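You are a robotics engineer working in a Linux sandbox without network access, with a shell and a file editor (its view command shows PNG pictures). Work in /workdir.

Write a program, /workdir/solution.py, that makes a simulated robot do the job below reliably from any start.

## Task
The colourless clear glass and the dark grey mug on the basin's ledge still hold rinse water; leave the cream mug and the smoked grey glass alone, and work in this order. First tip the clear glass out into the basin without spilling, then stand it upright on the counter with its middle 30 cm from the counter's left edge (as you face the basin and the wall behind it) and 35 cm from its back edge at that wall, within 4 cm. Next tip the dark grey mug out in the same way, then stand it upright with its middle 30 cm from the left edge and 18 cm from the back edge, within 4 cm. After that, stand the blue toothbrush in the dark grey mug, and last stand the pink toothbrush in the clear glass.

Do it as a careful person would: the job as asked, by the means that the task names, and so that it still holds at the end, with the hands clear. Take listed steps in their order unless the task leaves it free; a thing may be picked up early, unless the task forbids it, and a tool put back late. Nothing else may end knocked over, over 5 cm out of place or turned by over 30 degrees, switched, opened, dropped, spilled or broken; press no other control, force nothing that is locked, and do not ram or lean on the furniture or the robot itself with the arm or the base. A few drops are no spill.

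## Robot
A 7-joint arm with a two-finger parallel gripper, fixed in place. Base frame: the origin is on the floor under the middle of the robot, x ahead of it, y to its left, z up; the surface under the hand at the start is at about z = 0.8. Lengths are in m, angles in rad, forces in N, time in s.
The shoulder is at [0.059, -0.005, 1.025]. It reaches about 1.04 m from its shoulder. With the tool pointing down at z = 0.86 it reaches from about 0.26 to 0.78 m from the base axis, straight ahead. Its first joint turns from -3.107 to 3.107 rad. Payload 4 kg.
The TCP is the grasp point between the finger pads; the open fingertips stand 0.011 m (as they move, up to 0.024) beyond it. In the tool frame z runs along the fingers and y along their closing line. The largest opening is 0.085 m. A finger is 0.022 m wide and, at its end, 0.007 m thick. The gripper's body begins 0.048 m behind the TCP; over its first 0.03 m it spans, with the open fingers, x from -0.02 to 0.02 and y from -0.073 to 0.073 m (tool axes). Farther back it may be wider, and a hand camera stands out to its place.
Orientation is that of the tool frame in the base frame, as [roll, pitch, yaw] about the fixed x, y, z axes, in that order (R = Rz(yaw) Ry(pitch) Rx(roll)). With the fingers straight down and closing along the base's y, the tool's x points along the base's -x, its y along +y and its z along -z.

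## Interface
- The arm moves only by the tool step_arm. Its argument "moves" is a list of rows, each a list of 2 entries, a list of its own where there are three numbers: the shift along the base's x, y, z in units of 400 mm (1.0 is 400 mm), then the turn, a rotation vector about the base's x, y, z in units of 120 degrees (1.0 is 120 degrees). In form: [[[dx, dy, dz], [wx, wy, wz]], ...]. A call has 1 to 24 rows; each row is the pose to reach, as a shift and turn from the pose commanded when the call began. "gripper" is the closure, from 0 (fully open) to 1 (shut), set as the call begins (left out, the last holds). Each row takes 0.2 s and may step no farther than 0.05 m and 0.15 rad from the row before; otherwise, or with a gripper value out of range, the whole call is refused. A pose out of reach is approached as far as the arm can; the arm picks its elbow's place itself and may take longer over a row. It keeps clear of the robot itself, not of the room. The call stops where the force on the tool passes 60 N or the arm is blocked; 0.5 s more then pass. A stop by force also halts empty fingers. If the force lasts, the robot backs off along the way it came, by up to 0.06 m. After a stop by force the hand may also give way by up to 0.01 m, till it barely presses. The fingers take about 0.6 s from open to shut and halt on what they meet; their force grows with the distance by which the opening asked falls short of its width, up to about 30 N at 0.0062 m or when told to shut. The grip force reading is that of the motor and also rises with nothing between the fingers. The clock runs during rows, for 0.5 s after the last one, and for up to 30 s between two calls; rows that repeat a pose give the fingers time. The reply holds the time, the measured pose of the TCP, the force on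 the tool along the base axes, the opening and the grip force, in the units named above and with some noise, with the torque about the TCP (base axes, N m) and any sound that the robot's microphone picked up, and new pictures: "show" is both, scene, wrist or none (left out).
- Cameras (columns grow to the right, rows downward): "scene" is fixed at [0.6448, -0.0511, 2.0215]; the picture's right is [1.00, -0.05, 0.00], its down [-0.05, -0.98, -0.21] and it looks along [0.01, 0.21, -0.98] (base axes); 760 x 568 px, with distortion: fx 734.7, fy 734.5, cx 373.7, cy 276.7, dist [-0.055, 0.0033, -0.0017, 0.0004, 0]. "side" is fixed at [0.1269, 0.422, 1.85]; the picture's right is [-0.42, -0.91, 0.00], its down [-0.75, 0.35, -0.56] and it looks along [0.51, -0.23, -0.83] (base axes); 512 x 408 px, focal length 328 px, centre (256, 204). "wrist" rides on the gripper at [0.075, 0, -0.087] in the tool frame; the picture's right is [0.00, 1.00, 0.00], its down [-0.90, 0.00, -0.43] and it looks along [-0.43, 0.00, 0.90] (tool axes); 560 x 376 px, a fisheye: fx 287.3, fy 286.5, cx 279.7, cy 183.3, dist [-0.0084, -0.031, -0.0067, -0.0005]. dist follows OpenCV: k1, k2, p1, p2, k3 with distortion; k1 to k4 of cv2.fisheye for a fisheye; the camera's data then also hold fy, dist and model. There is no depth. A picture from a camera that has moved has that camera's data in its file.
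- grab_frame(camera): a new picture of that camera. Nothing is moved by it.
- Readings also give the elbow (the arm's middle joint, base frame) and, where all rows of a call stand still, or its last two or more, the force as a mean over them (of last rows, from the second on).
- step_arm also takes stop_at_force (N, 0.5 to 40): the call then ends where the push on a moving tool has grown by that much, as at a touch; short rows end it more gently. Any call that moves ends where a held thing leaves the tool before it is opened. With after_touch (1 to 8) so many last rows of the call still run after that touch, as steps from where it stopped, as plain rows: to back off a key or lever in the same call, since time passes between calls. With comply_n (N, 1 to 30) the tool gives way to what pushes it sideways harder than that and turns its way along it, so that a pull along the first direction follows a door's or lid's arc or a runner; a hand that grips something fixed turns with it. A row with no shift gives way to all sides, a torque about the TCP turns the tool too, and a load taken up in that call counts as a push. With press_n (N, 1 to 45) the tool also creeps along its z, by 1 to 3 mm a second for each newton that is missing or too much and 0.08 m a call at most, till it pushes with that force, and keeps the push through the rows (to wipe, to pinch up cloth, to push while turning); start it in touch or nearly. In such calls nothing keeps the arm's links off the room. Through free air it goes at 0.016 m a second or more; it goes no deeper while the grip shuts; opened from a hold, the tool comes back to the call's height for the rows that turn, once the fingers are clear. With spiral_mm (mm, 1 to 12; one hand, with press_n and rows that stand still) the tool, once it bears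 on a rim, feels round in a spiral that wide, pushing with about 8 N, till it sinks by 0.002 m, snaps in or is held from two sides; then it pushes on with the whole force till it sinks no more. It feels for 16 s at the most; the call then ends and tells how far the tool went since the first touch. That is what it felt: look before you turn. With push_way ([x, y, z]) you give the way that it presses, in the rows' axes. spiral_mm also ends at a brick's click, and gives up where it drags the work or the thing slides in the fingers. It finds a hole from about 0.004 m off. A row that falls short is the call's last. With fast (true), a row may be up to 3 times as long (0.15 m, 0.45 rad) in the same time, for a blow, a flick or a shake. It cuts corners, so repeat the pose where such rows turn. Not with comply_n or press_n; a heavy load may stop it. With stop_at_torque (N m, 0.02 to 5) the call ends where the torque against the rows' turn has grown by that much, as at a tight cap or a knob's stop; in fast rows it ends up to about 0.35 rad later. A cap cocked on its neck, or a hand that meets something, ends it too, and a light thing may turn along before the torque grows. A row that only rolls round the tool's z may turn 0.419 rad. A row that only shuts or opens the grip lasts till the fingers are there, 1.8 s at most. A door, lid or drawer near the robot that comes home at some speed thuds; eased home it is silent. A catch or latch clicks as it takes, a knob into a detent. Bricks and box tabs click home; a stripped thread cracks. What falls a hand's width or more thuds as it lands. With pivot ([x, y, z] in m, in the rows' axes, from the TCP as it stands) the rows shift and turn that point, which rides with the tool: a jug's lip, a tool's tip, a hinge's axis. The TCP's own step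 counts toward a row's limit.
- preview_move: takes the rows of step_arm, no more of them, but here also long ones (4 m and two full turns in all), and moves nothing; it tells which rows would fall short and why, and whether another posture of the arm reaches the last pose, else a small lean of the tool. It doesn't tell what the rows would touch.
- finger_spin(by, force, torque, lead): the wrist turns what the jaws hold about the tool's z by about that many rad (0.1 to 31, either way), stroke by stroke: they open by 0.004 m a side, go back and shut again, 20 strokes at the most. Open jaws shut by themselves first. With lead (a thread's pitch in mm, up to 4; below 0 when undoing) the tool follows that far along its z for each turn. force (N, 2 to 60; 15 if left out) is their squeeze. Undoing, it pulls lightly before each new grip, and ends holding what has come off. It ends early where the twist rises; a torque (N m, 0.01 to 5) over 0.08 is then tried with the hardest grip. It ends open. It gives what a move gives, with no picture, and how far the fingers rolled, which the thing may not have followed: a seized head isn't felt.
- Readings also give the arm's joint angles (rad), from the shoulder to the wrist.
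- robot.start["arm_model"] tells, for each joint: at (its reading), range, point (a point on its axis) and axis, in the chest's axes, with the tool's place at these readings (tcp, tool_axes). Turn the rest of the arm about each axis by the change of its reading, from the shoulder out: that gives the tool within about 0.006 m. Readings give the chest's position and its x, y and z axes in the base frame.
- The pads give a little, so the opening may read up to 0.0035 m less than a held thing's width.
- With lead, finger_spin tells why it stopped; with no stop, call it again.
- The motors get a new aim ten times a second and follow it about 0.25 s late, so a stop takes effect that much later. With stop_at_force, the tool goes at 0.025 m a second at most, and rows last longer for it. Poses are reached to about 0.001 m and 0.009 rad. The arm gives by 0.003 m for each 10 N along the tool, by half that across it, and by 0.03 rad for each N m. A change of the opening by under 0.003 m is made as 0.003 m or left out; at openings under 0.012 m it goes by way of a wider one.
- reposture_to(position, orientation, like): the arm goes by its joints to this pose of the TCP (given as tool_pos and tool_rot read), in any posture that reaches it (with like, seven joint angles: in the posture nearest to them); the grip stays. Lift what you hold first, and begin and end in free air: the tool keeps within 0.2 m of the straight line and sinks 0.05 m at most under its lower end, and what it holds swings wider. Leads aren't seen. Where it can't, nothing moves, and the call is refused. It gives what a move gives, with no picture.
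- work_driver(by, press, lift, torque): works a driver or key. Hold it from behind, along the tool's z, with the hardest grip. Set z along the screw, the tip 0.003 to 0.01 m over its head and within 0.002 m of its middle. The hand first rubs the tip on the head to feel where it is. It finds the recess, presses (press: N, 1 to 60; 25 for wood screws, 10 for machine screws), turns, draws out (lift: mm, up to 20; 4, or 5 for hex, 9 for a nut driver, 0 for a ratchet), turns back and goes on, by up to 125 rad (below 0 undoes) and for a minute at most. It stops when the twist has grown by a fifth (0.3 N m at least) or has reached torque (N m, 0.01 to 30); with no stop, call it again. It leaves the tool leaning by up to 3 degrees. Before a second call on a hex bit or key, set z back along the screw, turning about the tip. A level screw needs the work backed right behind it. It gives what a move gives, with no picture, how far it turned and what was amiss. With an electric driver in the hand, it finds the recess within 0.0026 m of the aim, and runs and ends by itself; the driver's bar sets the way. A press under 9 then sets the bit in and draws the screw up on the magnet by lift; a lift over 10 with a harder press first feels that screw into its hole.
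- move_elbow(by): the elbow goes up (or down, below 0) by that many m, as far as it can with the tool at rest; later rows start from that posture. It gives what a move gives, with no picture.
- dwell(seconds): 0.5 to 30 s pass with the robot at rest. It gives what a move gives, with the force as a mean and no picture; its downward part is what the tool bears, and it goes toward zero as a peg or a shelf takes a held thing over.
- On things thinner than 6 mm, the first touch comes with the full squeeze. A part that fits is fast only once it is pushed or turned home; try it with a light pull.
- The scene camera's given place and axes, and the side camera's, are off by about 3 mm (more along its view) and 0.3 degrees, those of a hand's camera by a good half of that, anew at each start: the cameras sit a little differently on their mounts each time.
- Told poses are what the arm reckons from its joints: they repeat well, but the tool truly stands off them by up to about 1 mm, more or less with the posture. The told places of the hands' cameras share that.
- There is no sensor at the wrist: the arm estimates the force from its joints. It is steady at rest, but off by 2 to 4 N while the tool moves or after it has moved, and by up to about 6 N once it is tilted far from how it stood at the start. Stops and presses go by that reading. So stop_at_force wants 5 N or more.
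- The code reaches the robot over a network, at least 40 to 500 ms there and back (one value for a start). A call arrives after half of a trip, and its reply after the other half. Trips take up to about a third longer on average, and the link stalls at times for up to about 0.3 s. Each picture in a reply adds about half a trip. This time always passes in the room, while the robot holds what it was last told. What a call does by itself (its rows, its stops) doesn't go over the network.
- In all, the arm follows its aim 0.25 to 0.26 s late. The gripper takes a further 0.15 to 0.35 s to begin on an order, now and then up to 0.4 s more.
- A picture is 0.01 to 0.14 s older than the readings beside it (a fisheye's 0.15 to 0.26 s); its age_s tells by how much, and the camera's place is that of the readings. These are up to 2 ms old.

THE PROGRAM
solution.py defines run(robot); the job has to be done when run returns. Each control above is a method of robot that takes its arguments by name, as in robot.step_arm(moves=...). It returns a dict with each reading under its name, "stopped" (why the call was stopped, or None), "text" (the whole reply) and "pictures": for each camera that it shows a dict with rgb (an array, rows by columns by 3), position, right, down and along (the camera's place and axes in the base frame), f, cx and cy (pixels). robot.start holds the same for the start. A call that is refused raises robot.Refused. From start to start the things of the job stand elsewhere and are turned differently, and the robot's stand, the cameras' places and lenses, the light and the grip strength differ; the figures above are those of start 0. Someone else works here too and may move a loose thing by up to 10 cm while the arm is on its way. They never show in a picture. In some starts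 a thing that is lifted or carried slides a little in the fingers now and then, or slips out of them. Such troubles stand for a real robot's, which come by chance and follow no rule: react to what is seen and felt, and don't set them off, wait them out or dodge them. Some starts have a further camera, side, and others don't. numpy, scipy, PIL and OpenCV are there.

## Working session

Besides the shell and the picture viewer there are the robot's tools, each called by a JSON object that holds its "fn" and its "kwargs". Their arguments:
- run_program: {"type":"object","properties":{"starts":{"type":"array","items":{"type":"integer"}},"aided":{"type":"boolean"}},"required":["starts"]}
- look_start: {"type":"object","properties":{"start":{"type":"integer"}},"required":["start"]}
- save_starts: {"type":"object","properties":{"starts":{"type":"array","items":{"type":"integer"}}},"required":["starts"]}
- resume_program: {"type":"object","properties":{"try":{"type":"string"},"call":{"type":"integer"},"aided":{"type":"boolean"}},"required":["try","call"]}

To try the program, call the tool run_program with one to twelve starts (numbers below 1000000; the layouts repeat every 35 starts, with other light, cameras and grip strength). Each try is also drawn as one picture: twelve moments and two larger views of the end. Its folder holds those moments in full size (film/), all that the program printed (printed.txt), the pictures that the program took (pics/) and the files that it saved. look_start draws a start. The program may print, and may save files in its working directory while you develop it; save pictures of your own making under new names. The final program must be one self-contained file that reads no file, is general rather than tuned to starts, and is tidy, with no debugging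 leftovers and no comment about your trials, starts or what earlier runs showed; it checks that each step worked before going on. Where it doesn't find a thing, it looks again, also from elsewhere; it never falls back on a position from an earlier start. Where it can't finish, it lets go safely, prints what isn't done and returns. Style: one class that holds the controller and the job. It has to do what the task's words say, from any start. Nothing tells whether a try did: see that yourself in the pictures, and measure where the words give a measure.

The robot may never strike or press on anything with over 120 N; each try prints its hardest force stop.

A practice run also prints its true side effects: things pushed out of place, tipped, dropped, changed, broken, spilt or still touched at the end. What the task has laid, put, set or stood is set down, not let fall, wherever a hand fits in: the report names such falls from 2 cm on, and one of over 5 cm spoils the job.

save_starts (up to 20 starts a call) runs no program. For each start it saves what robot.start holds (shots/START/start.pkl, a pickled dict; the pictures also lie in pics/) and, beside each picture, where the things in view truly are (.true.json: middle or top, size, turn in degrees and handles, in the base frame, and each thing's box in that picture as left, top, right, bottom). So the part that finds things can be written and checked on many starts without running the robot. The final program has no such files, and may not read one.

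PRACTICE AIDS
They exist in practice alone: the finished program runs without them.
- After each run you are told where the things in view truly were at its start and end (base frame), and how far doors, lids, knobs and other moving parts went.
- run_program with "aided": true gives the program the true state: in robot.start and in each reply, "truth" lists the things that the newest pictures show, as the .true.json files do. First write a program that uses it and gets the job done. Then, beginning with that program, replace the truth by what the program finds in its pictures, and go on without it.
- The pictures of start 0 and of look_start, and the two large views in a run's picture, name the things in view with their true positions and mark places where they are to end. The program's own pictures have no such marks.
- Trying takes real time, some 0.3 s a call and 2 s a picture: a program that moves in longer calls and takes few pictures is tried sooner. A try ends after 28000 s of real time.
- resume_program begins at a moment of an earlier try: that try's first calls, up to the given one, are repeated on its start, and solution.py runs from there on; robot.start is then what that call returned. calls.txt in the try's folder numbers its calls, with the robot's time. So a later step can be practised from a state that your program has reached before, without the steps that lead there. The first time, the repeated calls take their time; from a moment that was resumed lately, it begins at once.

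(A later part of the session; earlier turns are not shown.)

```bash
cd /workdir && ls && wc -l job.py vis.py dev.py && cat mk.sh
```

```text
cam.py
data.py
dev.py
ds.py
exp1.py
exp2.py
explib.py
job.py
kin.py
lay.py
lg.sh
mk.sh
mont.py
off.py
pics
runs
shots
solution.py
start0
t1.py
t2.py
t3.py
v
vis.py
vis_stub.py
w1.py
w10.py
w11.py
w12.py
w13.py
w14.py
w15.py
w16.py
w17.py
w2.py
w3.py
w4.py
w5.py
w6.py
w7.py
w8.py
w9.py
  686 job.py
  325 vis.py
  111 dev.py
 1122 total
#!/bin/bash
# mk.sh VISFILE MODE
python3 - "$@" <<'P'
import sys
s=open('/workdir/job.py').read().replace('#VISION#\n',open('/workdir/'+sys.argv[1]).read())
if len(sys.argv)>2: s+=open('/workdir/dev.py').read()+'MODE = %s\n'%sys.argv[2]
open('/workdir/solution.py','w').write(s)
P
```

```bash
cd /workdir && sed -n 1,520p job.py
```

```text
"""Tip the clear glass and the dark mug out into the basin, stand them on the counter, and put
the blue toothbrush into the mug and the pink one into the glass.

Everything is planned in the vanity's frame: its origin is on the floor under the counter's back
left corner, x points at the wall, y to the left and z up. A pose is (position, rotation matrix).
"""
import itertools

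import cv2
import numpy as np
from scipy.optimize import least_squares, minimize
from scipy.spatial.transform import Rotation

UP = np.array([0.0, 0.0, 1.0])

# The furniture.
COUNTER, LEDGE = 0.8, 0.922
COUNTER_FRONT, COUNTER_LEFT, LEDGE_FRONT = -0.84, 0.004, -0.115
BASIN_FRONT, BASIN_LEFT, BASIN_RIGHT, BASIN_CORNER = -0.437, -0.418, -0.922, 0.045
DRAIN, DRAIN_RADIUS = np.array([-0.21, -0.67, 0.845]), 0.033
TAP = [((-0.05, -0.675, 0.92), (-0.05, -0.675, 1.08), 0.026),
       ((-0.05, -0.675, 1.05), (-0.185, -0.675, 1.055), 0.02),
       ((-0.05, -0.675, 1.095), (-0.125, -0.622, 1.1), 0.018)]
WALL_RELIEF = (0.99, 1.03, 1.2, 1.4), (0, 0.035, 0.12, 0.15)  # heights, and how far it stands out
POUR_SPOT = np.array([-0.27, -0.57])

# The cups: outer radius by height, where they go, and the height and pitch of the grip.
GLASS, MUG = "clear glass", "dark grey mug"
CUPS = {
    GLASS: dict(heights=(0, 0.085), radii=(0.029, 0.0375), mouth=0.0375, plain=0.43,
                goal=np.array([-0.35, -0.30, COUNTER]), grip=0.039, pitch=21),
    MUG: dict(heights=(0, 0.018, 0.032, 0.058, 0.087), radii=(0.033, 0.0385, 0.04, 0.043, 0.045),
              mouth=0.0418, plain=0.75, goal=np.array([-0.18, -0.30, COUNTER]), grip=0.023, pitch=26),
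}
CUP_FLOOR, HANDLE_RADIUS = 0.008, 0.0055

# The hand's way to a cup as (back, up) from the grip: flat under the tap, steep on the counter.
FLAT_WAY = ((0.14, 0.1), (0.11, 0.055), (0.065, 0.02), (0.03, 0.005), (0.015, 0.002), (0, 0))
STEEP_WAY = ((0.11, 0.17), (0.09, 0.13), (0.05, 0.09), (0.035, 0.04), (0.02, 0.012), (0, 0))

# A toothbrush, measured from its middle toward its head.
BRUSH_END, SLEEVE, NECK, BRUSH_RADIUS = 0.095, (-0.071, 0.001), (0.018, 0.058), 0.0045
BLUE, PINK = "blue toothbrush", "pink toothbrush"
HOMES = {BLUE: MUG, PINK: GLASS}
TINTS = {BLUE: (-0.25, 0.52), PINK: (0.37, 0.22)}  # log red and blue over green, beyond the counter's
DARKEST = {BLUE: -1.5, PINK: -0.9}

# Where to look.
SURVEY_SPOT = np.array([-0.28, -0.38, 0.86])
CUP_PLACES = [np.array(place) for place in (
    (-0.07, -0.53, LEDGE), (-0.07, -0.81, LEDGE), (-0.27, -0.27, COUNTER), (-0.52, -0.27, COUNTER))]
BRUSH_PLACES = [np.array((x, y, COUNTER)) for x, y in (
    (-0.53, -0.33), (-0.27, -0.25), (-0.55, -0.62), (-0.62, -0.15), (-0.28, -0.65))]

OPEN, NARROW = 0.085, 0.028
WRIST_BEHIND, ARM_REACH = 0.31, 0.722
WRIST_CAMERA = np.array([0.075, 0, -0.087])


def unit(vector):
    return vector / np.linalg.norm(vector, axis=-1, keepdims=True)


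def turn(axis, degrees):
    return cv2.Rodrigues(np.asarray(axis, float) * np.radians(degrees))[0]


def level(heading):
    return turn(UP, heading)[:, 0]


def attitude(heading, pitch, roll=0):
    """The tool pointing along a heading and pitched down (degrees), with its camera on top."""
    ahead = np.array([[0, 0, 1.0], [0, -1, 0], [1, 0, 0]])
    return turn(UP, heading) @ turn((0, 1, 0), pitch) @ ahead @ turn(UP, roll)


def segment_distance(points, first, last):
    span = np.subtract(last, first)
    share = np.clip((points - first) @ span / (span @ span), 0, 1)
    return np.linalg.norm(points - first - share[..., None] * span, axis=-1)


def prism_distance(beside, above):
    """Signed distance from an upright solid, given the distances from its side and its top."""
    outside = np.hypot(np.maximum(beside, 0), np.maximum(above, 0))
    return outside + np.minimum(np.maximum(beside, above), 0)


def pieces(first, last, count, points=13):
    """A range cut into pieces, each as a row of evenly spaced values."""
    cuts = np.linspace(first, last, count + 1)
    return np.linspace(cuts[:-1], cuts[1:], points, axis=1)


def around(angle, radius, height):
    """Points given by their angle (rad) and radius round the z axis, and their height."""
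    return np.stack(np.broadcast_arrays(radius * np.cos(angle), radius * np.sin(angle), height), axis=-1)


def climb(score, start, steps, reach):
    """Search a grid round a start, then ever finer ones; returns the best values and their score."""
    best, steps = np.array(start, float), np.array(steps, float)
    for _ in range(3):
        trials = best + steps * list(itertools.product(*[range(-far, far + 1) for far in reach]))
        scores = score(trials)
        best, steps, reach = trials[scores.argmax()], steps / 2.5, np.minimum(reach, 2)
    return best, scores.max()


def edge_slopes(image):
    """A colour picture's slopes by column and by row, as multiples of the slopes nearby."""
    slopes = [cv2.Sobel(image, cv2.CV_32F, *order, scale=1 / 8) for order in ((1, 0), (0, 1))]
    strength = np.sqrt((slopes[0] ** 2 + slopes[1] ** 2).sum(axis=2))
    nearby = cv2.GaussianBlur(np.nan_to_num(strength), (0, 0), 5)[..., None] + 0.003
    return [slope / nearby for slope in slopes]


def sample(image, pixels):
    """A picture's values at these pixels; NaN outside it."""
    rows = pixels.reshape(len(pixels), -1, 2).astype(np.float32)
    values = cv2.remap(image, rows, None, cv2.INTER_LINEAR, borderValue=(np.nan,) * 4)
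    return values.reshape(pixels.shape[:-1] + image.shape[2:])


class Job:
    def __init__(self, robot):
        self.robot = robot
        self.state = robot.start
        self.origin, self.axes = np.zeros(3), np.eye(3)
        self.camera_offset = np.zeros(3)  # how far the wrist camera is off its told place, in the tool frame
        self.cups = {}       # name: middle of the foot
        self.counter_colour = None        # log red, green and blue in the wrist camera
        self.handle = None   # heading of the mug's handle, if known
        self.spots = {}      # name: where the cup's foot is to stand
        self.brushes = {}    # name: (middle, direction toward the head)
        self.held = None     # name of what is in the fingers
        self.load = None     # a held brush's (middle, direction), or a held cup's foot and axis, in the tool frame
        model = robot.start["arm_model"]
        chest = np.array(robot.start["chest position"])
        self.joints_at = np.array(model["at"])
        self.joint_range = np.array(model["range"])
        self.joint_points = np.array(model["point"]) + chest
        self.joint_axes = unit(np.array(model["axis"]))
        self.tool_at = np.array(model["tcp"]) + chest, np.array(model["tool_axes"]).T

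    # ------------------------------------------------------------------ kinematics

    def local(self, point):
        return (np.asarray(point) - self.origin) @ self.axes

    def pose(self):
        rotation = Rotation.from_euler("xyz", self.state["tool_rot"]).as_matrix()
        return self.local(self.state["tool_pos"]), self.axes.T @ rotation

    def bearing(self, point):
        """The heading from the robot's base to a point."""
        x, y, _ = point - self.local(np.zeros(3))
        return np.degrees(np.arctan2(y, x))

    def spare_reach(self, pose):
        wrist = pose[0] - WRIST_BEHIND * pose[1][:, 2]
        return ARM_REACH - np.linalg.norm(wrist - self.local(self.joint_points[1]))

    def forward(self, joints):
        """The tool's pose, and each joint's point and axis, at these joint angles."""
        rotation, shift = self.axes.T, self.local(np.zeros(3))
        points, axes = [], []
        for point, axis, change in zip(self.joint_points, self.joint_axes, joints - self.joints_at):
            points.append(rotation @ point + shift)
            axes.append(rotation @ axis)
            rotation = rotation @ cv2.Rodrigues(axis * change)[0]
            shift = points[-1] - rotation @ point
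        pose = rotation @ self.tool_at[0] + shift, rotation @ self.tool_at[1]
        return pose, np.array(points), np.array(axes)

    def inverse(self, pose, joints):
        """Joint angles near the given ones that reach the pose with the elbow up, or None."""
        low, high = self.joint_range.T + np.array([[0.12], [-0.12]])
        for count in range(70):
            (position, rotation), points, axes = self.forward(joints)
            twist = Rotation.from_matrix(pose[1] @ rotation.T).as_rotvec()
            error = np.r_[pose[0] - position, 0.3 * twist]
            if count > 20 and np.linalg.norm(error) < 5e-4:
                return joints
            jacobian = np.vstack([np.cross(axes, position - points).T, 0.3 * axes.T])
            pull = -0.3 * joints * (0, 0, 1, 0, 0, 0, 0) * (count < 15)
            step = pull + jacobian.T @ np.linalg.solve(
                jacobian @ jacobian.T + 1e-4 * np.eye(6), error - jacobian @ pull)
            joints = np.clip(joints + step / max(1, np.abs(step).max() / 0.4), low, high)
        return None

    def postures(self, pose, for_cup=False):
        """The postures that reach a pose, the handiest first; for a cup, with the wrist bent up."""
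        now = np.array(self.state["joint angles"])
        x, y, _ = self.origin + self.axes @ (pose[0] - WRIST_BEHIND * pose[1][:, 2])
        seeds = [np.array([np.arctan2(y, x), 0.5, 0, 1.6, 0, bend, roll])
                 for bend in (-0.8, 0.8) for roll in (-2.2, 0, 2.2)]
        found = [self.inverse(pose, seed) for seed in seeds]
        found = [joints for joints in found if joints is not None and abs(joints[2]) < 1]
        return sorted(found, key=lambda joints: 0.1 * np.abs(joints - now).max()
                      + abs(joints[2]) + abs(joints[4]) + 2 * (for_cup and joints[5] > 0))

    # ------------------------------------------------------------------ room to move

    @staticmethod
    def fingertip(opening):
        """How far the fingertips stand beyond the TCP."""
        return np.sqrt(0.0575 ** 2 - (0.037 - (OPEN - opening) / 2) ** 2) - 0.033

    def hand_balls(self, opening, loaded=True):
        """Balls (x, y, z, radius) in the tool frame that cover the hand and what it holds."""
        gap, tip, share = opening / 2, self.fingertip(opening), opening / OPEN
        knuckle = (0.007, 0.057 + 0.009 * share, -0.064 - 0.022 * share, 0.007)
        elbow = (0.007, gap + 0.024, tip - 0.053, 0.007)
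        quarter = np.vstack([
            np.linspace((0.0075, gap + 0.0035, tip - 0.0035, 0.004),
                        (0.0075, gap + 0.0035, tip - 0.034, 0.004), 5),
            np.linspace((0.007, gap + 0.01, tip - 0.041, 0.007), elbow, 3),
            np.linspace(elbow, knuckle, 4),
            np.linspace(knuckle, (0.007, 0.035, -0.1, 0.01), 3),
            np.linspace((0.013, gap + 0.005, tip - 0.048, 0.007), (0.013, 0.013, -0.078, 0.007), 3)])
        balls = [quarter * (x, y, 1, 1) for x in (-1, 1) for y in (-1, 1)]
        balls += [np.linspace((0, 0, -0.1, 0.038), (0, 0, -0.24, 0.04), 7),
                  np.linspace((0, 0, -0.27, 0.048), (0, 0, -0.33, 0.05), 3),
                  [(-0.042, y, z, 0.013) for y in (-0.007, 0.007) for z in (-0.093, -0.11)],
                  [(0.08, 0, -0.098, 0.02)],
                  np.linspace((0.058, -0.03, -0.151, 0.021), (0.058, 0.03, -0.151, 0.021), 4)]
        if loaded and self.held in HOMES:
            middle, direction = self.load
            along = np.linspace(-BRUSH_END, BRUSH_END, 13)[:, None]
            balls.append(np.c_[middle + along * direction, np.full(13, 0.007)])
        elif loaded and self.held in CUPS:
            foot, axis = self.load
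            balls.append([np.r_[foot + height * axis, 0.05] for height in (0.025, 0.065)])
        return np.vstack(balls)

    @staticmethod
    def handle_line(foot, heading, angles):
        """Points along the middle of the mug's handle, by their angle (rad) round its loop."""
        radius, height = 0.047 + 0.03 * np.cos(angles), 0.047 + 0.027 * np.sin(angles)
        return foot + around(np.radians(heading), radius, height)

    def room_distance(self, points, without=None, brushes=True):
        """Distance from the wall, basin, tap, cups and brushes, leaving out the named thing."""
        x, y, z = np.moveaxis(points, -1, 0)
        distances = [-x - np.interp(z, *WALL_RELIEF)]
        front = BASIN_FRONT + BASIN_CORNER - x
        side = np.maximum(y - BASIN_LEFT, BASIN_RIGHT - y) + BASIN_CORNER
        taper = np.interp(z, (COUNTER, LEDGE), (0.018, 0))
        distances.append(prism_distance(prism_distance(front, side) - BASIN_CORNER + taper, z - LEDGE))
        distances += [segment_distance(points, first, last) - radius for first, last, radius in TAP]
        for name, foot in self.cups.items():
            if name not in (without, self.held):
                cup = CUPS[name]
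                radius = np.interp(z - foot[2], cup["heights"], cup["radii"])
                distances.append(prism_distance(np.hypot(x - foot[0], y - foot[1]) - radius,
                                                z - foot[2] - cup["heights"][-1]))
        if MUG in self.cups and self.held != MUG and self.handle is not None:
            distances += [np.linalg.norm(points - point, axis=-1) - HANDLE_RADIUS
                          for point in self.handle_line(self.cups[MUG], self.handle, np.linspace(-1.7, 1.7, 12))]
        for name, (middle, direction) in self.brushes.items():
            if brushes and name not in (without, self.held):
                ends = middle - BRUSH_END * direction, middle + BRUSH_END * direction
                distances.append(segment_distance(points, *ends) - 0.009)
        return np.min(distances, axis=0)

    def clearance(self, poses, opening, without=None, counter=False, loaded=True):
        """The hand's least distance from the room over these poses."""
        balls = self.hand_balls(opening, loaded)
        points = np.array([position + balls[:, :3] @ rotation.T for position, rotation in poses])
        distance = self.room_distance(points, without)
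        if counter:
            distance = np.minimum(distance, points[..., 2] - COUNTER)
        return (distance - balls[:, 3]).min()

    # ------------------------------------------------------------------ moving

    def command(self, control, **arguments):
        self.state = getattr(self.robot, control)(**arguments)
        return not self.state["stopped"]

    def opening(self):
        return float(np.clip(self.state["grip_width"], 0, OPEN))

    def grip(self, opening):
        self.command("step_arm", moves=[[[0, 0, 0], [0, 0, 0]]], gripper=1 - opening / OPEN)

    def arrived(self, pose):
        """Whether the tool is at this pose; an arm that lags under a load is given time."""
        if np.linalg.norm(pose[0] - self.pose()[0]) > 0.003:
            self.command("dwell", seconds=1)
        position, rotation = self.pose()
        angle = Rotation.from_matrix(pose[1] @ rotation.T).magnitude()
        return np.linalg.norm(pose[0] - position) < 0.006 and angle < 0.06

    @staticmethod
    def line(start, end, stride, twist=0.09):
        """Evenly spaced poses from just after start to end."""
        shift = end[0] - start[0]
        spin = Rotation.from_matrix(end[1] @ start[1].T).as_rotvec()
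        count = int(max(np.linalg.norm(shift) / stride, np.linalg.norm(spin) / twist)) + 1
        return [(start[0] + share * shift, cv2.Rodrigues(share * spin)[0] @ start[1])
                for share in np.arange(1, count + 1) / count]

    def follow(self, poses, **options):
        """Run through closely spaced poses; True if the last one was reached without a stop."""
        for first in range(0, len(poses), 24):
            chunk = poses[first:first + 24]
            position, rotation = self.pose()
            rows = [[(self.axes @ (p - position) / 0.4).tolist(),
                     (self.axes @ Rotation.from_matrix(r @ rotation.T).as_rotvec(degrees=True)
                      / 120).tolist()] for p, r in chunk]
            if not self.command("step_arm", moves=rows, **options) or not self.arrived(chunk[-1]):
                return False
        return True

    def glide(self, *poses, stride=0.025, **options):
        """Move in straight lines through the poses."""
        corners = (self.pose(),) + poses
        return self.follow([pose for start, end in zip(corners, poses)
                            for pose in self.line(start, end, stride)], **options)

    def shift(self, *offsets, **options):
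        """Move through these offsets from where the tool is, without turning it."""
        position, rotation = self.pose()
        return self.glide(*[(position + offset, rotation) for offset in offsets], **options)

    def swing(self, pose, for_cup=False):
        """Go to a pose by the joints, in short hops along a way that is clear of the room."""
        now = np.array(self.state["joint angles"])
        share = np.linspace(0, 1, 25)[:, None]
        ends = self.clearance([self.pose(), pose], self.opening(), counter=True)
        for joints, arch in itertools.product(self.postures(pose, for_cup)[:4], (0, 0.1, 0.2, 0.35, 0.5)):
            way = now + share * (joints - now) - arch * np.sin(np.pi * share) * (0, 1, 0, 0, 0, 0, 0)
            poses = [self.forward(step)[0] for step in way]
            if self.clearance(poses, self.opening(), counter=True) < min(0.025, ends - 0.008):
                continue
            hops = max(int(np.abs(joints - now)[:6].max() / 0.7) + 1, 3 if arch else 1)
            poses[-1] = pose
            try:
                return all(self.hop(poses[index], way[index])
                           for index in np.linspace(0, 24, hops + 1)[1:].round().astype(int))
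            except self.robot.Refused:
                now = np.array(self.state["joint angles"])
        return False

    def hop(self, pose, joints):
        return self.command(
            "reposture_to", position=(self.origin + self.axes @ pose[0]).tolist(),
            orientation=Rotation.from_matrix(self.axes @ pose[1]).as_euler("xyz").tolist(),
            like=joints.tolist())

    def touch_down(self, pose, beyond):
        """Lower what is held onto what it is to rest on, which is expected at this pose."""
        end = pose[0] - beyond * UP, pose[1]
        for force in (6, 9):
            self.glide(end, stride=0.003, stop_at_force=force)
            if self.pose()[0][2] < pose[0][2] + 0.004:
                break

    def rise(self):
        """Draw the hand back along its fingers and up, until it is above everything."""
        position, rotation = self.pose()
        if position[2] < LEDGE + 0.08:
            back = -0.05 * rotation[:, 2]
            self.shift(back, back + max(LEDGE + 0.09 - position[2] - back[2], 0) * UP)

    # ------------------------------------------------------------------ seeing
#VISION#
    # ------------------------------------------------------------------ cups

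    @staticmethod
    def cup_way(name, foot, heading, aside=0.0):
        """The poses by which the open hand comes to a cup, from far off to the grip."""
        cup, ahead = CUPS[name], level(heading)
        grip = foot + cup["grip"] * UP - 0.003 * ahead + aside * level(heading + 90)
        steps = FLAT_WAY if foot[2] > COUNTER + 0.05 else STEEP_WAY
        return [(grip - back * ahead + up * UP, attitude(heading, cup["pitch"])) for back, up in steps]

    def best_side(self, name, foot, asides=(0.0,)):
        """The room that the hand has at a cup from its best side, that heading, and a side step."""
        natural = self.bearing(foot)
        if name == MUG and foot[2] > COUNTER + 0.05:  # a handle is hard to see against the tap
            natural = np.copysign(45, DRAIN[1] - foot[1])

        def merit(heading, aside):
            way = self.cup_way(name, foot, heading, aside)[2:]
            room = min(self.clearance(way, OPEN, without=name, loaded=False), self.spare_reach(way[-1]) + 0.008, 0.012)
            return room - 5e-5 * abs(heading - natural) - 0.3 * abs(aside)
        return max((merit(heading, aside), heading, aside)
                   for heading in range(-45, 46, 3) for aside in asides)

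    def choose_spots(self):
        """Stand the cups a little off their goals only if the hand needs that to pass the glass."""
        known = self.cups

        def spots(offset):
            return {GLASS: CUPS[GLASS]["goal"] + offset, MUG: CUPS[MUG]["goal"] - offset * (0, 1, 0)}

        def merit(offset):
            self.cups = {GLASS: spots(offset)[GLASS]}
            return self.best_side(MUG, spots(offset)[MUG])[0] - 0.2 * np.linalg.norm(offset)

        self.spots = spots(max((length * level(heading) for length in (0, 0.007, 0.014, 0.02)
                                for heading in range(90, 271, 30)), key=merit))
        self.cups = known

    def take_cup(self, name):
        """Grip a cup from the side, looking at it again on the way in."""
        cup = CUPS[name]
        width = 2 * np.interp(cup["grip"], cup["heights"], cup["radii"])
        slack = (OPEN - width) / 2 - 0.003
        self.grip(OPEN)
        for _ in range(5):
            foot = self.cups[name] if name in self.cups else self.search_cup(name)
            side = self.best_side(name, foot, (0.0, -0.4 * slack, 0.4 * slack))[1:]
            way = self.cup_way(name, foot, *side)
            if not self.swing(way[0], for_cup=True):
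                continue
            for index in (1, 2):
                self.glide(way[index])
                seen = self.see_cup(name, self.picture("wrist"), near=foot)
                if seen is None or np.linalg.norm(seen - foot) > 0.015:
                    break
                foot, way = seen, self.cup_way(name, seen, *side)
            else:
                if self.glide(*way[2:], stride=0.005, stop_at_force=9):
                    self.grip(0)
                    if abs(self.opening() - width) < 0.007:
                        position, rotation = self.pose()
                        self.held = name
                        self.load = (foot - position) @ rotation * (1, 0, 1), UP @ rotation
                        self.handle -= side[0] * (name == MUG)
                        return
                    self.grip(OPEN)
                self.glide(*[pose for pose in way[-2:0:-1] if pose[0][2] > self.pose()[0][2]],
                           stride=0.012)
            self.glide(way[0])
        raise RuntimeError(f"could not grip the {name}")

    def carry(self, *poses, **options):
        """Move with a cup in the hand, and make sure that it is still there."""
        reached = self.glide(*poses, **options)
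        if self.opening() < 0.045:
            name, self.held = self.held, None
            raise RuntimeError(f"the {name} slipped out of the fingers")
        if not reached:
            raise RuntimeError(f"the arm was stopped while it carried the {self.held}")

    def tip_out(self):
        """Lift the held cup off the ledge and roll it over, its mouth low over the basin."""
        foot, axis = self.load
        cup = CUPS[self.held]
        mouth = foot + cup["heights"][-1] * axis
        position, rotation = self.pose()
        away = np.array([0, np.sign(position[1] - DRAIN[1]), 0])
        self.carry((position + (-0.008, 0, 0.01) + 0.005 * away, rotation), stride=0.004)
        self.carry((position + (-0.03, 0, 0.018) + 0.022 * away, rotation), stride=0.007)
        heading = np.clip(self.bearing(np.r_[POUR_SPOT, 0]), -10, 10)
        way = []
        for share in np.linspace(0, 1, 23):
            rotation = attitude(heading, cup["pitch"] + share * (18 - cup["pitch"]), 135 * share)
            way.append((np.r_[POUR_SPOT, LEDGE + 0.115 - 0.057 * share] - rotation @ mouth, rotation))
        self.carry(way[0], stride=0.02)
        self.carry(*way[1:], stride=0.04)
        self.command("dwell", seconds=2)
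        self.carry(*way[-2::-1], stride=0.04)

    def stand_cup(self):
        """Stand the held cup on its spot and draw the hand away."""
        name, spot = self.held, self.spots[self.held]
        heading = self.best_side(name, spot)[1]
        way = self.cup_way(name, spot, heading)
        rotation = way[-1][1]
        position = spot - rotation @ self.load[0]
        above = position + (LEDGE - COUNTER + 0.05) * UP, rotation
        self.swing(above, for_cup=True)
        self.carry(above, (position + 0.02 * UP, rotation), stride=0.02)
        self.touch_down((position, rotation), beyond=0.02)
        self.grip(OPEN)
        self.held, self.cups[name] = None, spot
        self.handle += heading * (name == MUG)
        self.shift(*[pose[0] - way[-1][0] for pose in way[-2:0:-1]], stride=0.012)

    def cup_in_place(self, name):
        return name in self.cups and np.linalg.norm(self.cups[name] - CUPS[name]["goal"]) < 0.031

    def settle_cup(self, name):
        """Look whether a cup stands on its spot, and put it there if it does not."""
        for _ in range(3):
            if self.see_cup(name, self.picture("wrist"), near=self.cups.get(name)) is None:
                self.search_cup(name)
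            if self.cup_in_place(name):
                return
            self.take_cup(name)
            position, rotation = self.pose()
            self.carry((position * (1, 1, 0) + (LEDGE + 0.08) * UP, rotation), stride=0.015)
            self.stand_cup()
        raise RuntimeError(f"the {name} does not stand on its spot")

    # ------------------------------------------------------------------ brushes

    def brush_grips(self, name):
        """Ways to pinch a brush that leave the hand room, the best first, as (pose, by the neck)."""
        middle, direction = self.brushes[name]
        down = unit(direction * direction[2] - UP)
        shut = self.hand_balls(0.01)
        grips = []
        for along, lean, roll, side in itertools.product(
                (0.032, 0.02, 0.044, 0.055, -0.01, -0.03, -0.05, -0.065, 0.075),
                (0, 12, -12, 24, -24, 36, -36, 48, -48), (0, 10, -10), (1, -1)):
            across = np.cross(down, direction)
            rotation = (turn(direction, roll) @ turn(across, -lean)
                        @ np.c_[side * direction, side * across, down])
            position = middle + along * direction - (self.fingertip(0.01) - 0.009) * rotation[:, 2]
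            lowest = (position[2] + shut[:, :3] @ rotation[2] - shut[:, 3]).min()
            position = position + max(COUNTER + 0.0003 - lowest, 0) / rotation[2, 2] * rotation[:, 2]
            way = [(position - back * rotation[:, 2], rotation) for back in (0, 0.02, 0.05, 0.09)]
            room = self.clearance(way, NARROW, without=name)
```

```bash
cd /workdir && sed -n 520,690p job.py
```

```text
            room = self.clearance(way, NARROW, without=name)
            by_neck = side == 1 and NECK[0] < along < NECK[1] and -13 < lean < 25 and roll == 0
            if room > 0.002 and self.spare_reach(way[0]) > 0:
                cost = (0.5 * max(0.015 - room, 0) / 0.005 + abs(lean) / 40 + abs(roll) / 12
                        + (abs(along - 0.032) / 0.04 if by_neck else 2.5 + (along > NECK[1])))
                grips.append((cost, way[0], by_neck))
        return [grip[1:] for grip in sorted(grips, key=lambda grip: grip[0])]

    def holds_brush(self):
        if self.held and not 0.004 < self.opening() < 0.022:
            del self.brushes[self.held]
            self.held = None
        return self.held is not None

    def take_brush(self, name, skip):
        """Pinch a brush; None if that failed, else whether it is held by the neck."""
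        grips = (grip for grip in self.brush_grips(name) if self.postures(grip[0]))
        (position, rotation), by_neck = next(itertools.islice(grips, skip, None), ((None, None), None))
        if position is None:
            raise RuntimeError(f"there is no room for the hand at the {name}")
        inward = rotation[:, 2]
        self.grip(NARROW)
        if not (self.swing((position - 0.09 * inward + 0.06 * UP, rotation))
                and self.glide((position - 0.06 * inward, rotation), stride=0.02)):
            return None
        correction = self.recheck_brush(name)
        if correction is None:
            return None
        position = position + correction
        self.glide((position - 0.03 * inward, rotation), stride=0.015)
        self.glide((position, rotation), stride=0.004, stop_at_force=7)
        if np.linalg.norm(self.pose()[0] - position) > 0.005:
            return None
        self.grip(0)
        middle, direction = self.brushes[name]
        flat = np.array([1, 0, 1])
        self.held = name
        self.load = (middle - self.pose()[0]) @ rotation * flat, unit(direction @ rotation * flat)
        if not self.holds_brush():
            self.grip(NARROW)
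            return None
        return by_neck

    def move_brush_clear(self):
        """Draw the held brush to where there is room round its neck, and lay it down."""
        name, (position, rotation) = self.held, self.pose()
        middle, direction = self.brushes[name]
        spots = self.spots.values()

        def merit(offset):
            way = [(position + 0.012 * UP + share * offset, rotation) for share in np.linspace(0.1, 1, 8)]
            along = middle + offset + np.linspace(-BRUSH_END, BRUSH_END, 9)[:, None] * direction
            inside = min((along[:, 0] - COUNTER_FRONT).min(), -along[:, 1].max() - 0.06)
            room = min(self.room_distance(along[5:8] + 0.08 * UP, without=name).min(), inside,
                       min(np.linalg.norm(along - spot, axis=1).min() for spot in spots), 0.1)
            return (room + 10 * min(self.clearance(way, self.opening()) - 0.004, 0)
                    - 0.1 * np.linalg.norm(offset))

        offset = max((length * level(heading) for length in (0.05, 0.09, 0.13, 0.17)
                      for heading in range(0, 360, 15)), key=merit)
        self.shift(0.012 * UP, 0.012 * UP + offset, stride=0.012)
        self.lay_brush_down()

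    def lay_brush_down(self):
        if self.holds_brush():
            position, rotation = self.pose()
            balls = self.hand_balls(self.opening())
            lowest = (position[2] + balls[:, :3] @ rotation[2] - balls[:, 3]).min()
            self.touch_down((position + (COUNTER - lowest - 0.002) * UP, rotation), beyond=0.001)
            position, rotation = self.pose()
            self.brushes[self.held] = position + rotation @ self.load[0], rotation @ self.load[1]
            self.held = None
        self.grip(NARROW)

    def brush_pose(self, butt, heading, lean):
        """The tool's pose that puts the held brush's butt at a point, leaning along a heading."""
        middle, direction = self.load
        rotation = attitude(heading, lean - np.degrees(np.arctan2(direction[2], direction[0])))
        return butt - rotation @ (middle - BRUSH_END * direction), rotation

    def put_brush_in(self, home):
        """Carry the held brush round the basin to a cup and stand it in there, head up."""
        name, foot = self.held, self.cups[home]
        heading = self.bearing(foot)
        ahead, left = level(heading), level(heading + 90)
        position, rotation = self.pose()
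        front = np.array([BASIN_FRONT - 0.14, foot[1], COUNTER + 0.08])
        look = self.brush_pose(foot - 0.22 * ahead + 0.07 * left + 0.115 * UP, heading, 32)
        if not (self.shift(-0.015 * rotation[:, 2], -0.03 * rotation[:, 2] + 0.025 * UP, stride=0.012)
                and self.swing((front, attitude(heading, 90))) and self.swing(look)
                and self.holds_brush()):
            return
        picture = self.picture("wrist")
        self.see_held_brush(picture)
        if self.see_cup(home, picture, near=foot) is None or not self.cup_in_place(home):
            self.cups.pop(home, None)
            return
        foot = self.cups[home]
        rim = CUPS[home]["heights"][-1]
        lean = 25
        if not self.glide(self.brush_pose(foot + (rim + 0.03) * UP, heading, lean)):
            return
        self.see_held_brush(self.picture("wrist"))
        rest = self.brush_pose(foot - 0.015 * ahead + (CUP_FLOOR + 0.004) * UP, heading, lean)
        if self.glide(self.brush_pose(foot + (rim + 0.012) * UP, heading, lean), stride=0.01):
            self.glide(rest, stride=0.005, stop_at_force=6)
        if self.holds_brush() and self.pose()[0][2] < rest[0][2] + 0.015:
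            position, rotation = self.pose()
            self.brushes[name] = position + rotation @ self.load[0], rotation @ self.load[1]
            self.grip(NARROW)
            self.held = None
            self.shift(-0.05 * rotation[:, 2], -0.09 * rotation[:, 2] + 0.06 * UP, stride=0.015)

    def put_brush_back(self):
        """Lay a brush that is still held down on the open counter."""
        if self.holds_brush():
            self.shift(max(LEDGE + 0.12 - self.pose()[0][2], 0) * UP)
            spots = [np.array([BASIN_FRONT - back, y, COUNTER + 0.06])
                     for back in (0.15, 0.22) for y in (-0.2, -0.3, -0.4, -0.5)]
            poses = [(spot, self.brush_pose(spot, self.bearing(spot), 90)[1]) for spot in spots]
            self.swing(max(poses, key=lambda pose: self.clearance([pose], self.opening())))
            self.lay_brush_down()

    def brush_in_place(self, name):
        if name not in self.brushes or HOMES[name] not in self.cups:
            return False
        middle, direction = self.brushes[name]
        x, y, z = middle + np.mean(SLEEVE) * direction - self.cups[HOMES[name]]
        return np.hypot(x, y) < 0.035 and 0.03 < z < 0.1 and direction[2] > 0.5

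    def settle_brush(self, name):
        """Look whether a brush stands in its cup, and put it there if it does not."""
        home, misses = HOMES[name], 0
        for _ in range(8):
            if not self.cup_in_place(home):
                self.settle_cup(home)
            self.measure_brush(name)
            if self.brush_in_place(name):
                return
            by_neck = self.take_brush(name, skip=2 * (misses // 2))
            if by_neck is None:
                misses += 1
            elif by_neck:
                self.put_brush_in(home)
                self.put_brush_back()
            else:
                self.move_brush_clear()
            self.rise()
        raise RuntimeError(f"the {name} does not stand in the {home}")

    # ------------------------------------------------------------------ the job

    def work(self):
        self.locate_vanity()
        self.choose_spots()
        for name in CUPS:
            self.take_cup(name)
            self.tip_out()
            self.stand_cup()
            self.settle_cup(name)
        for name in HOMES:
            self.settle_brush(name)
        self.survey()


def run(robot):
    Job(robot).work()
```

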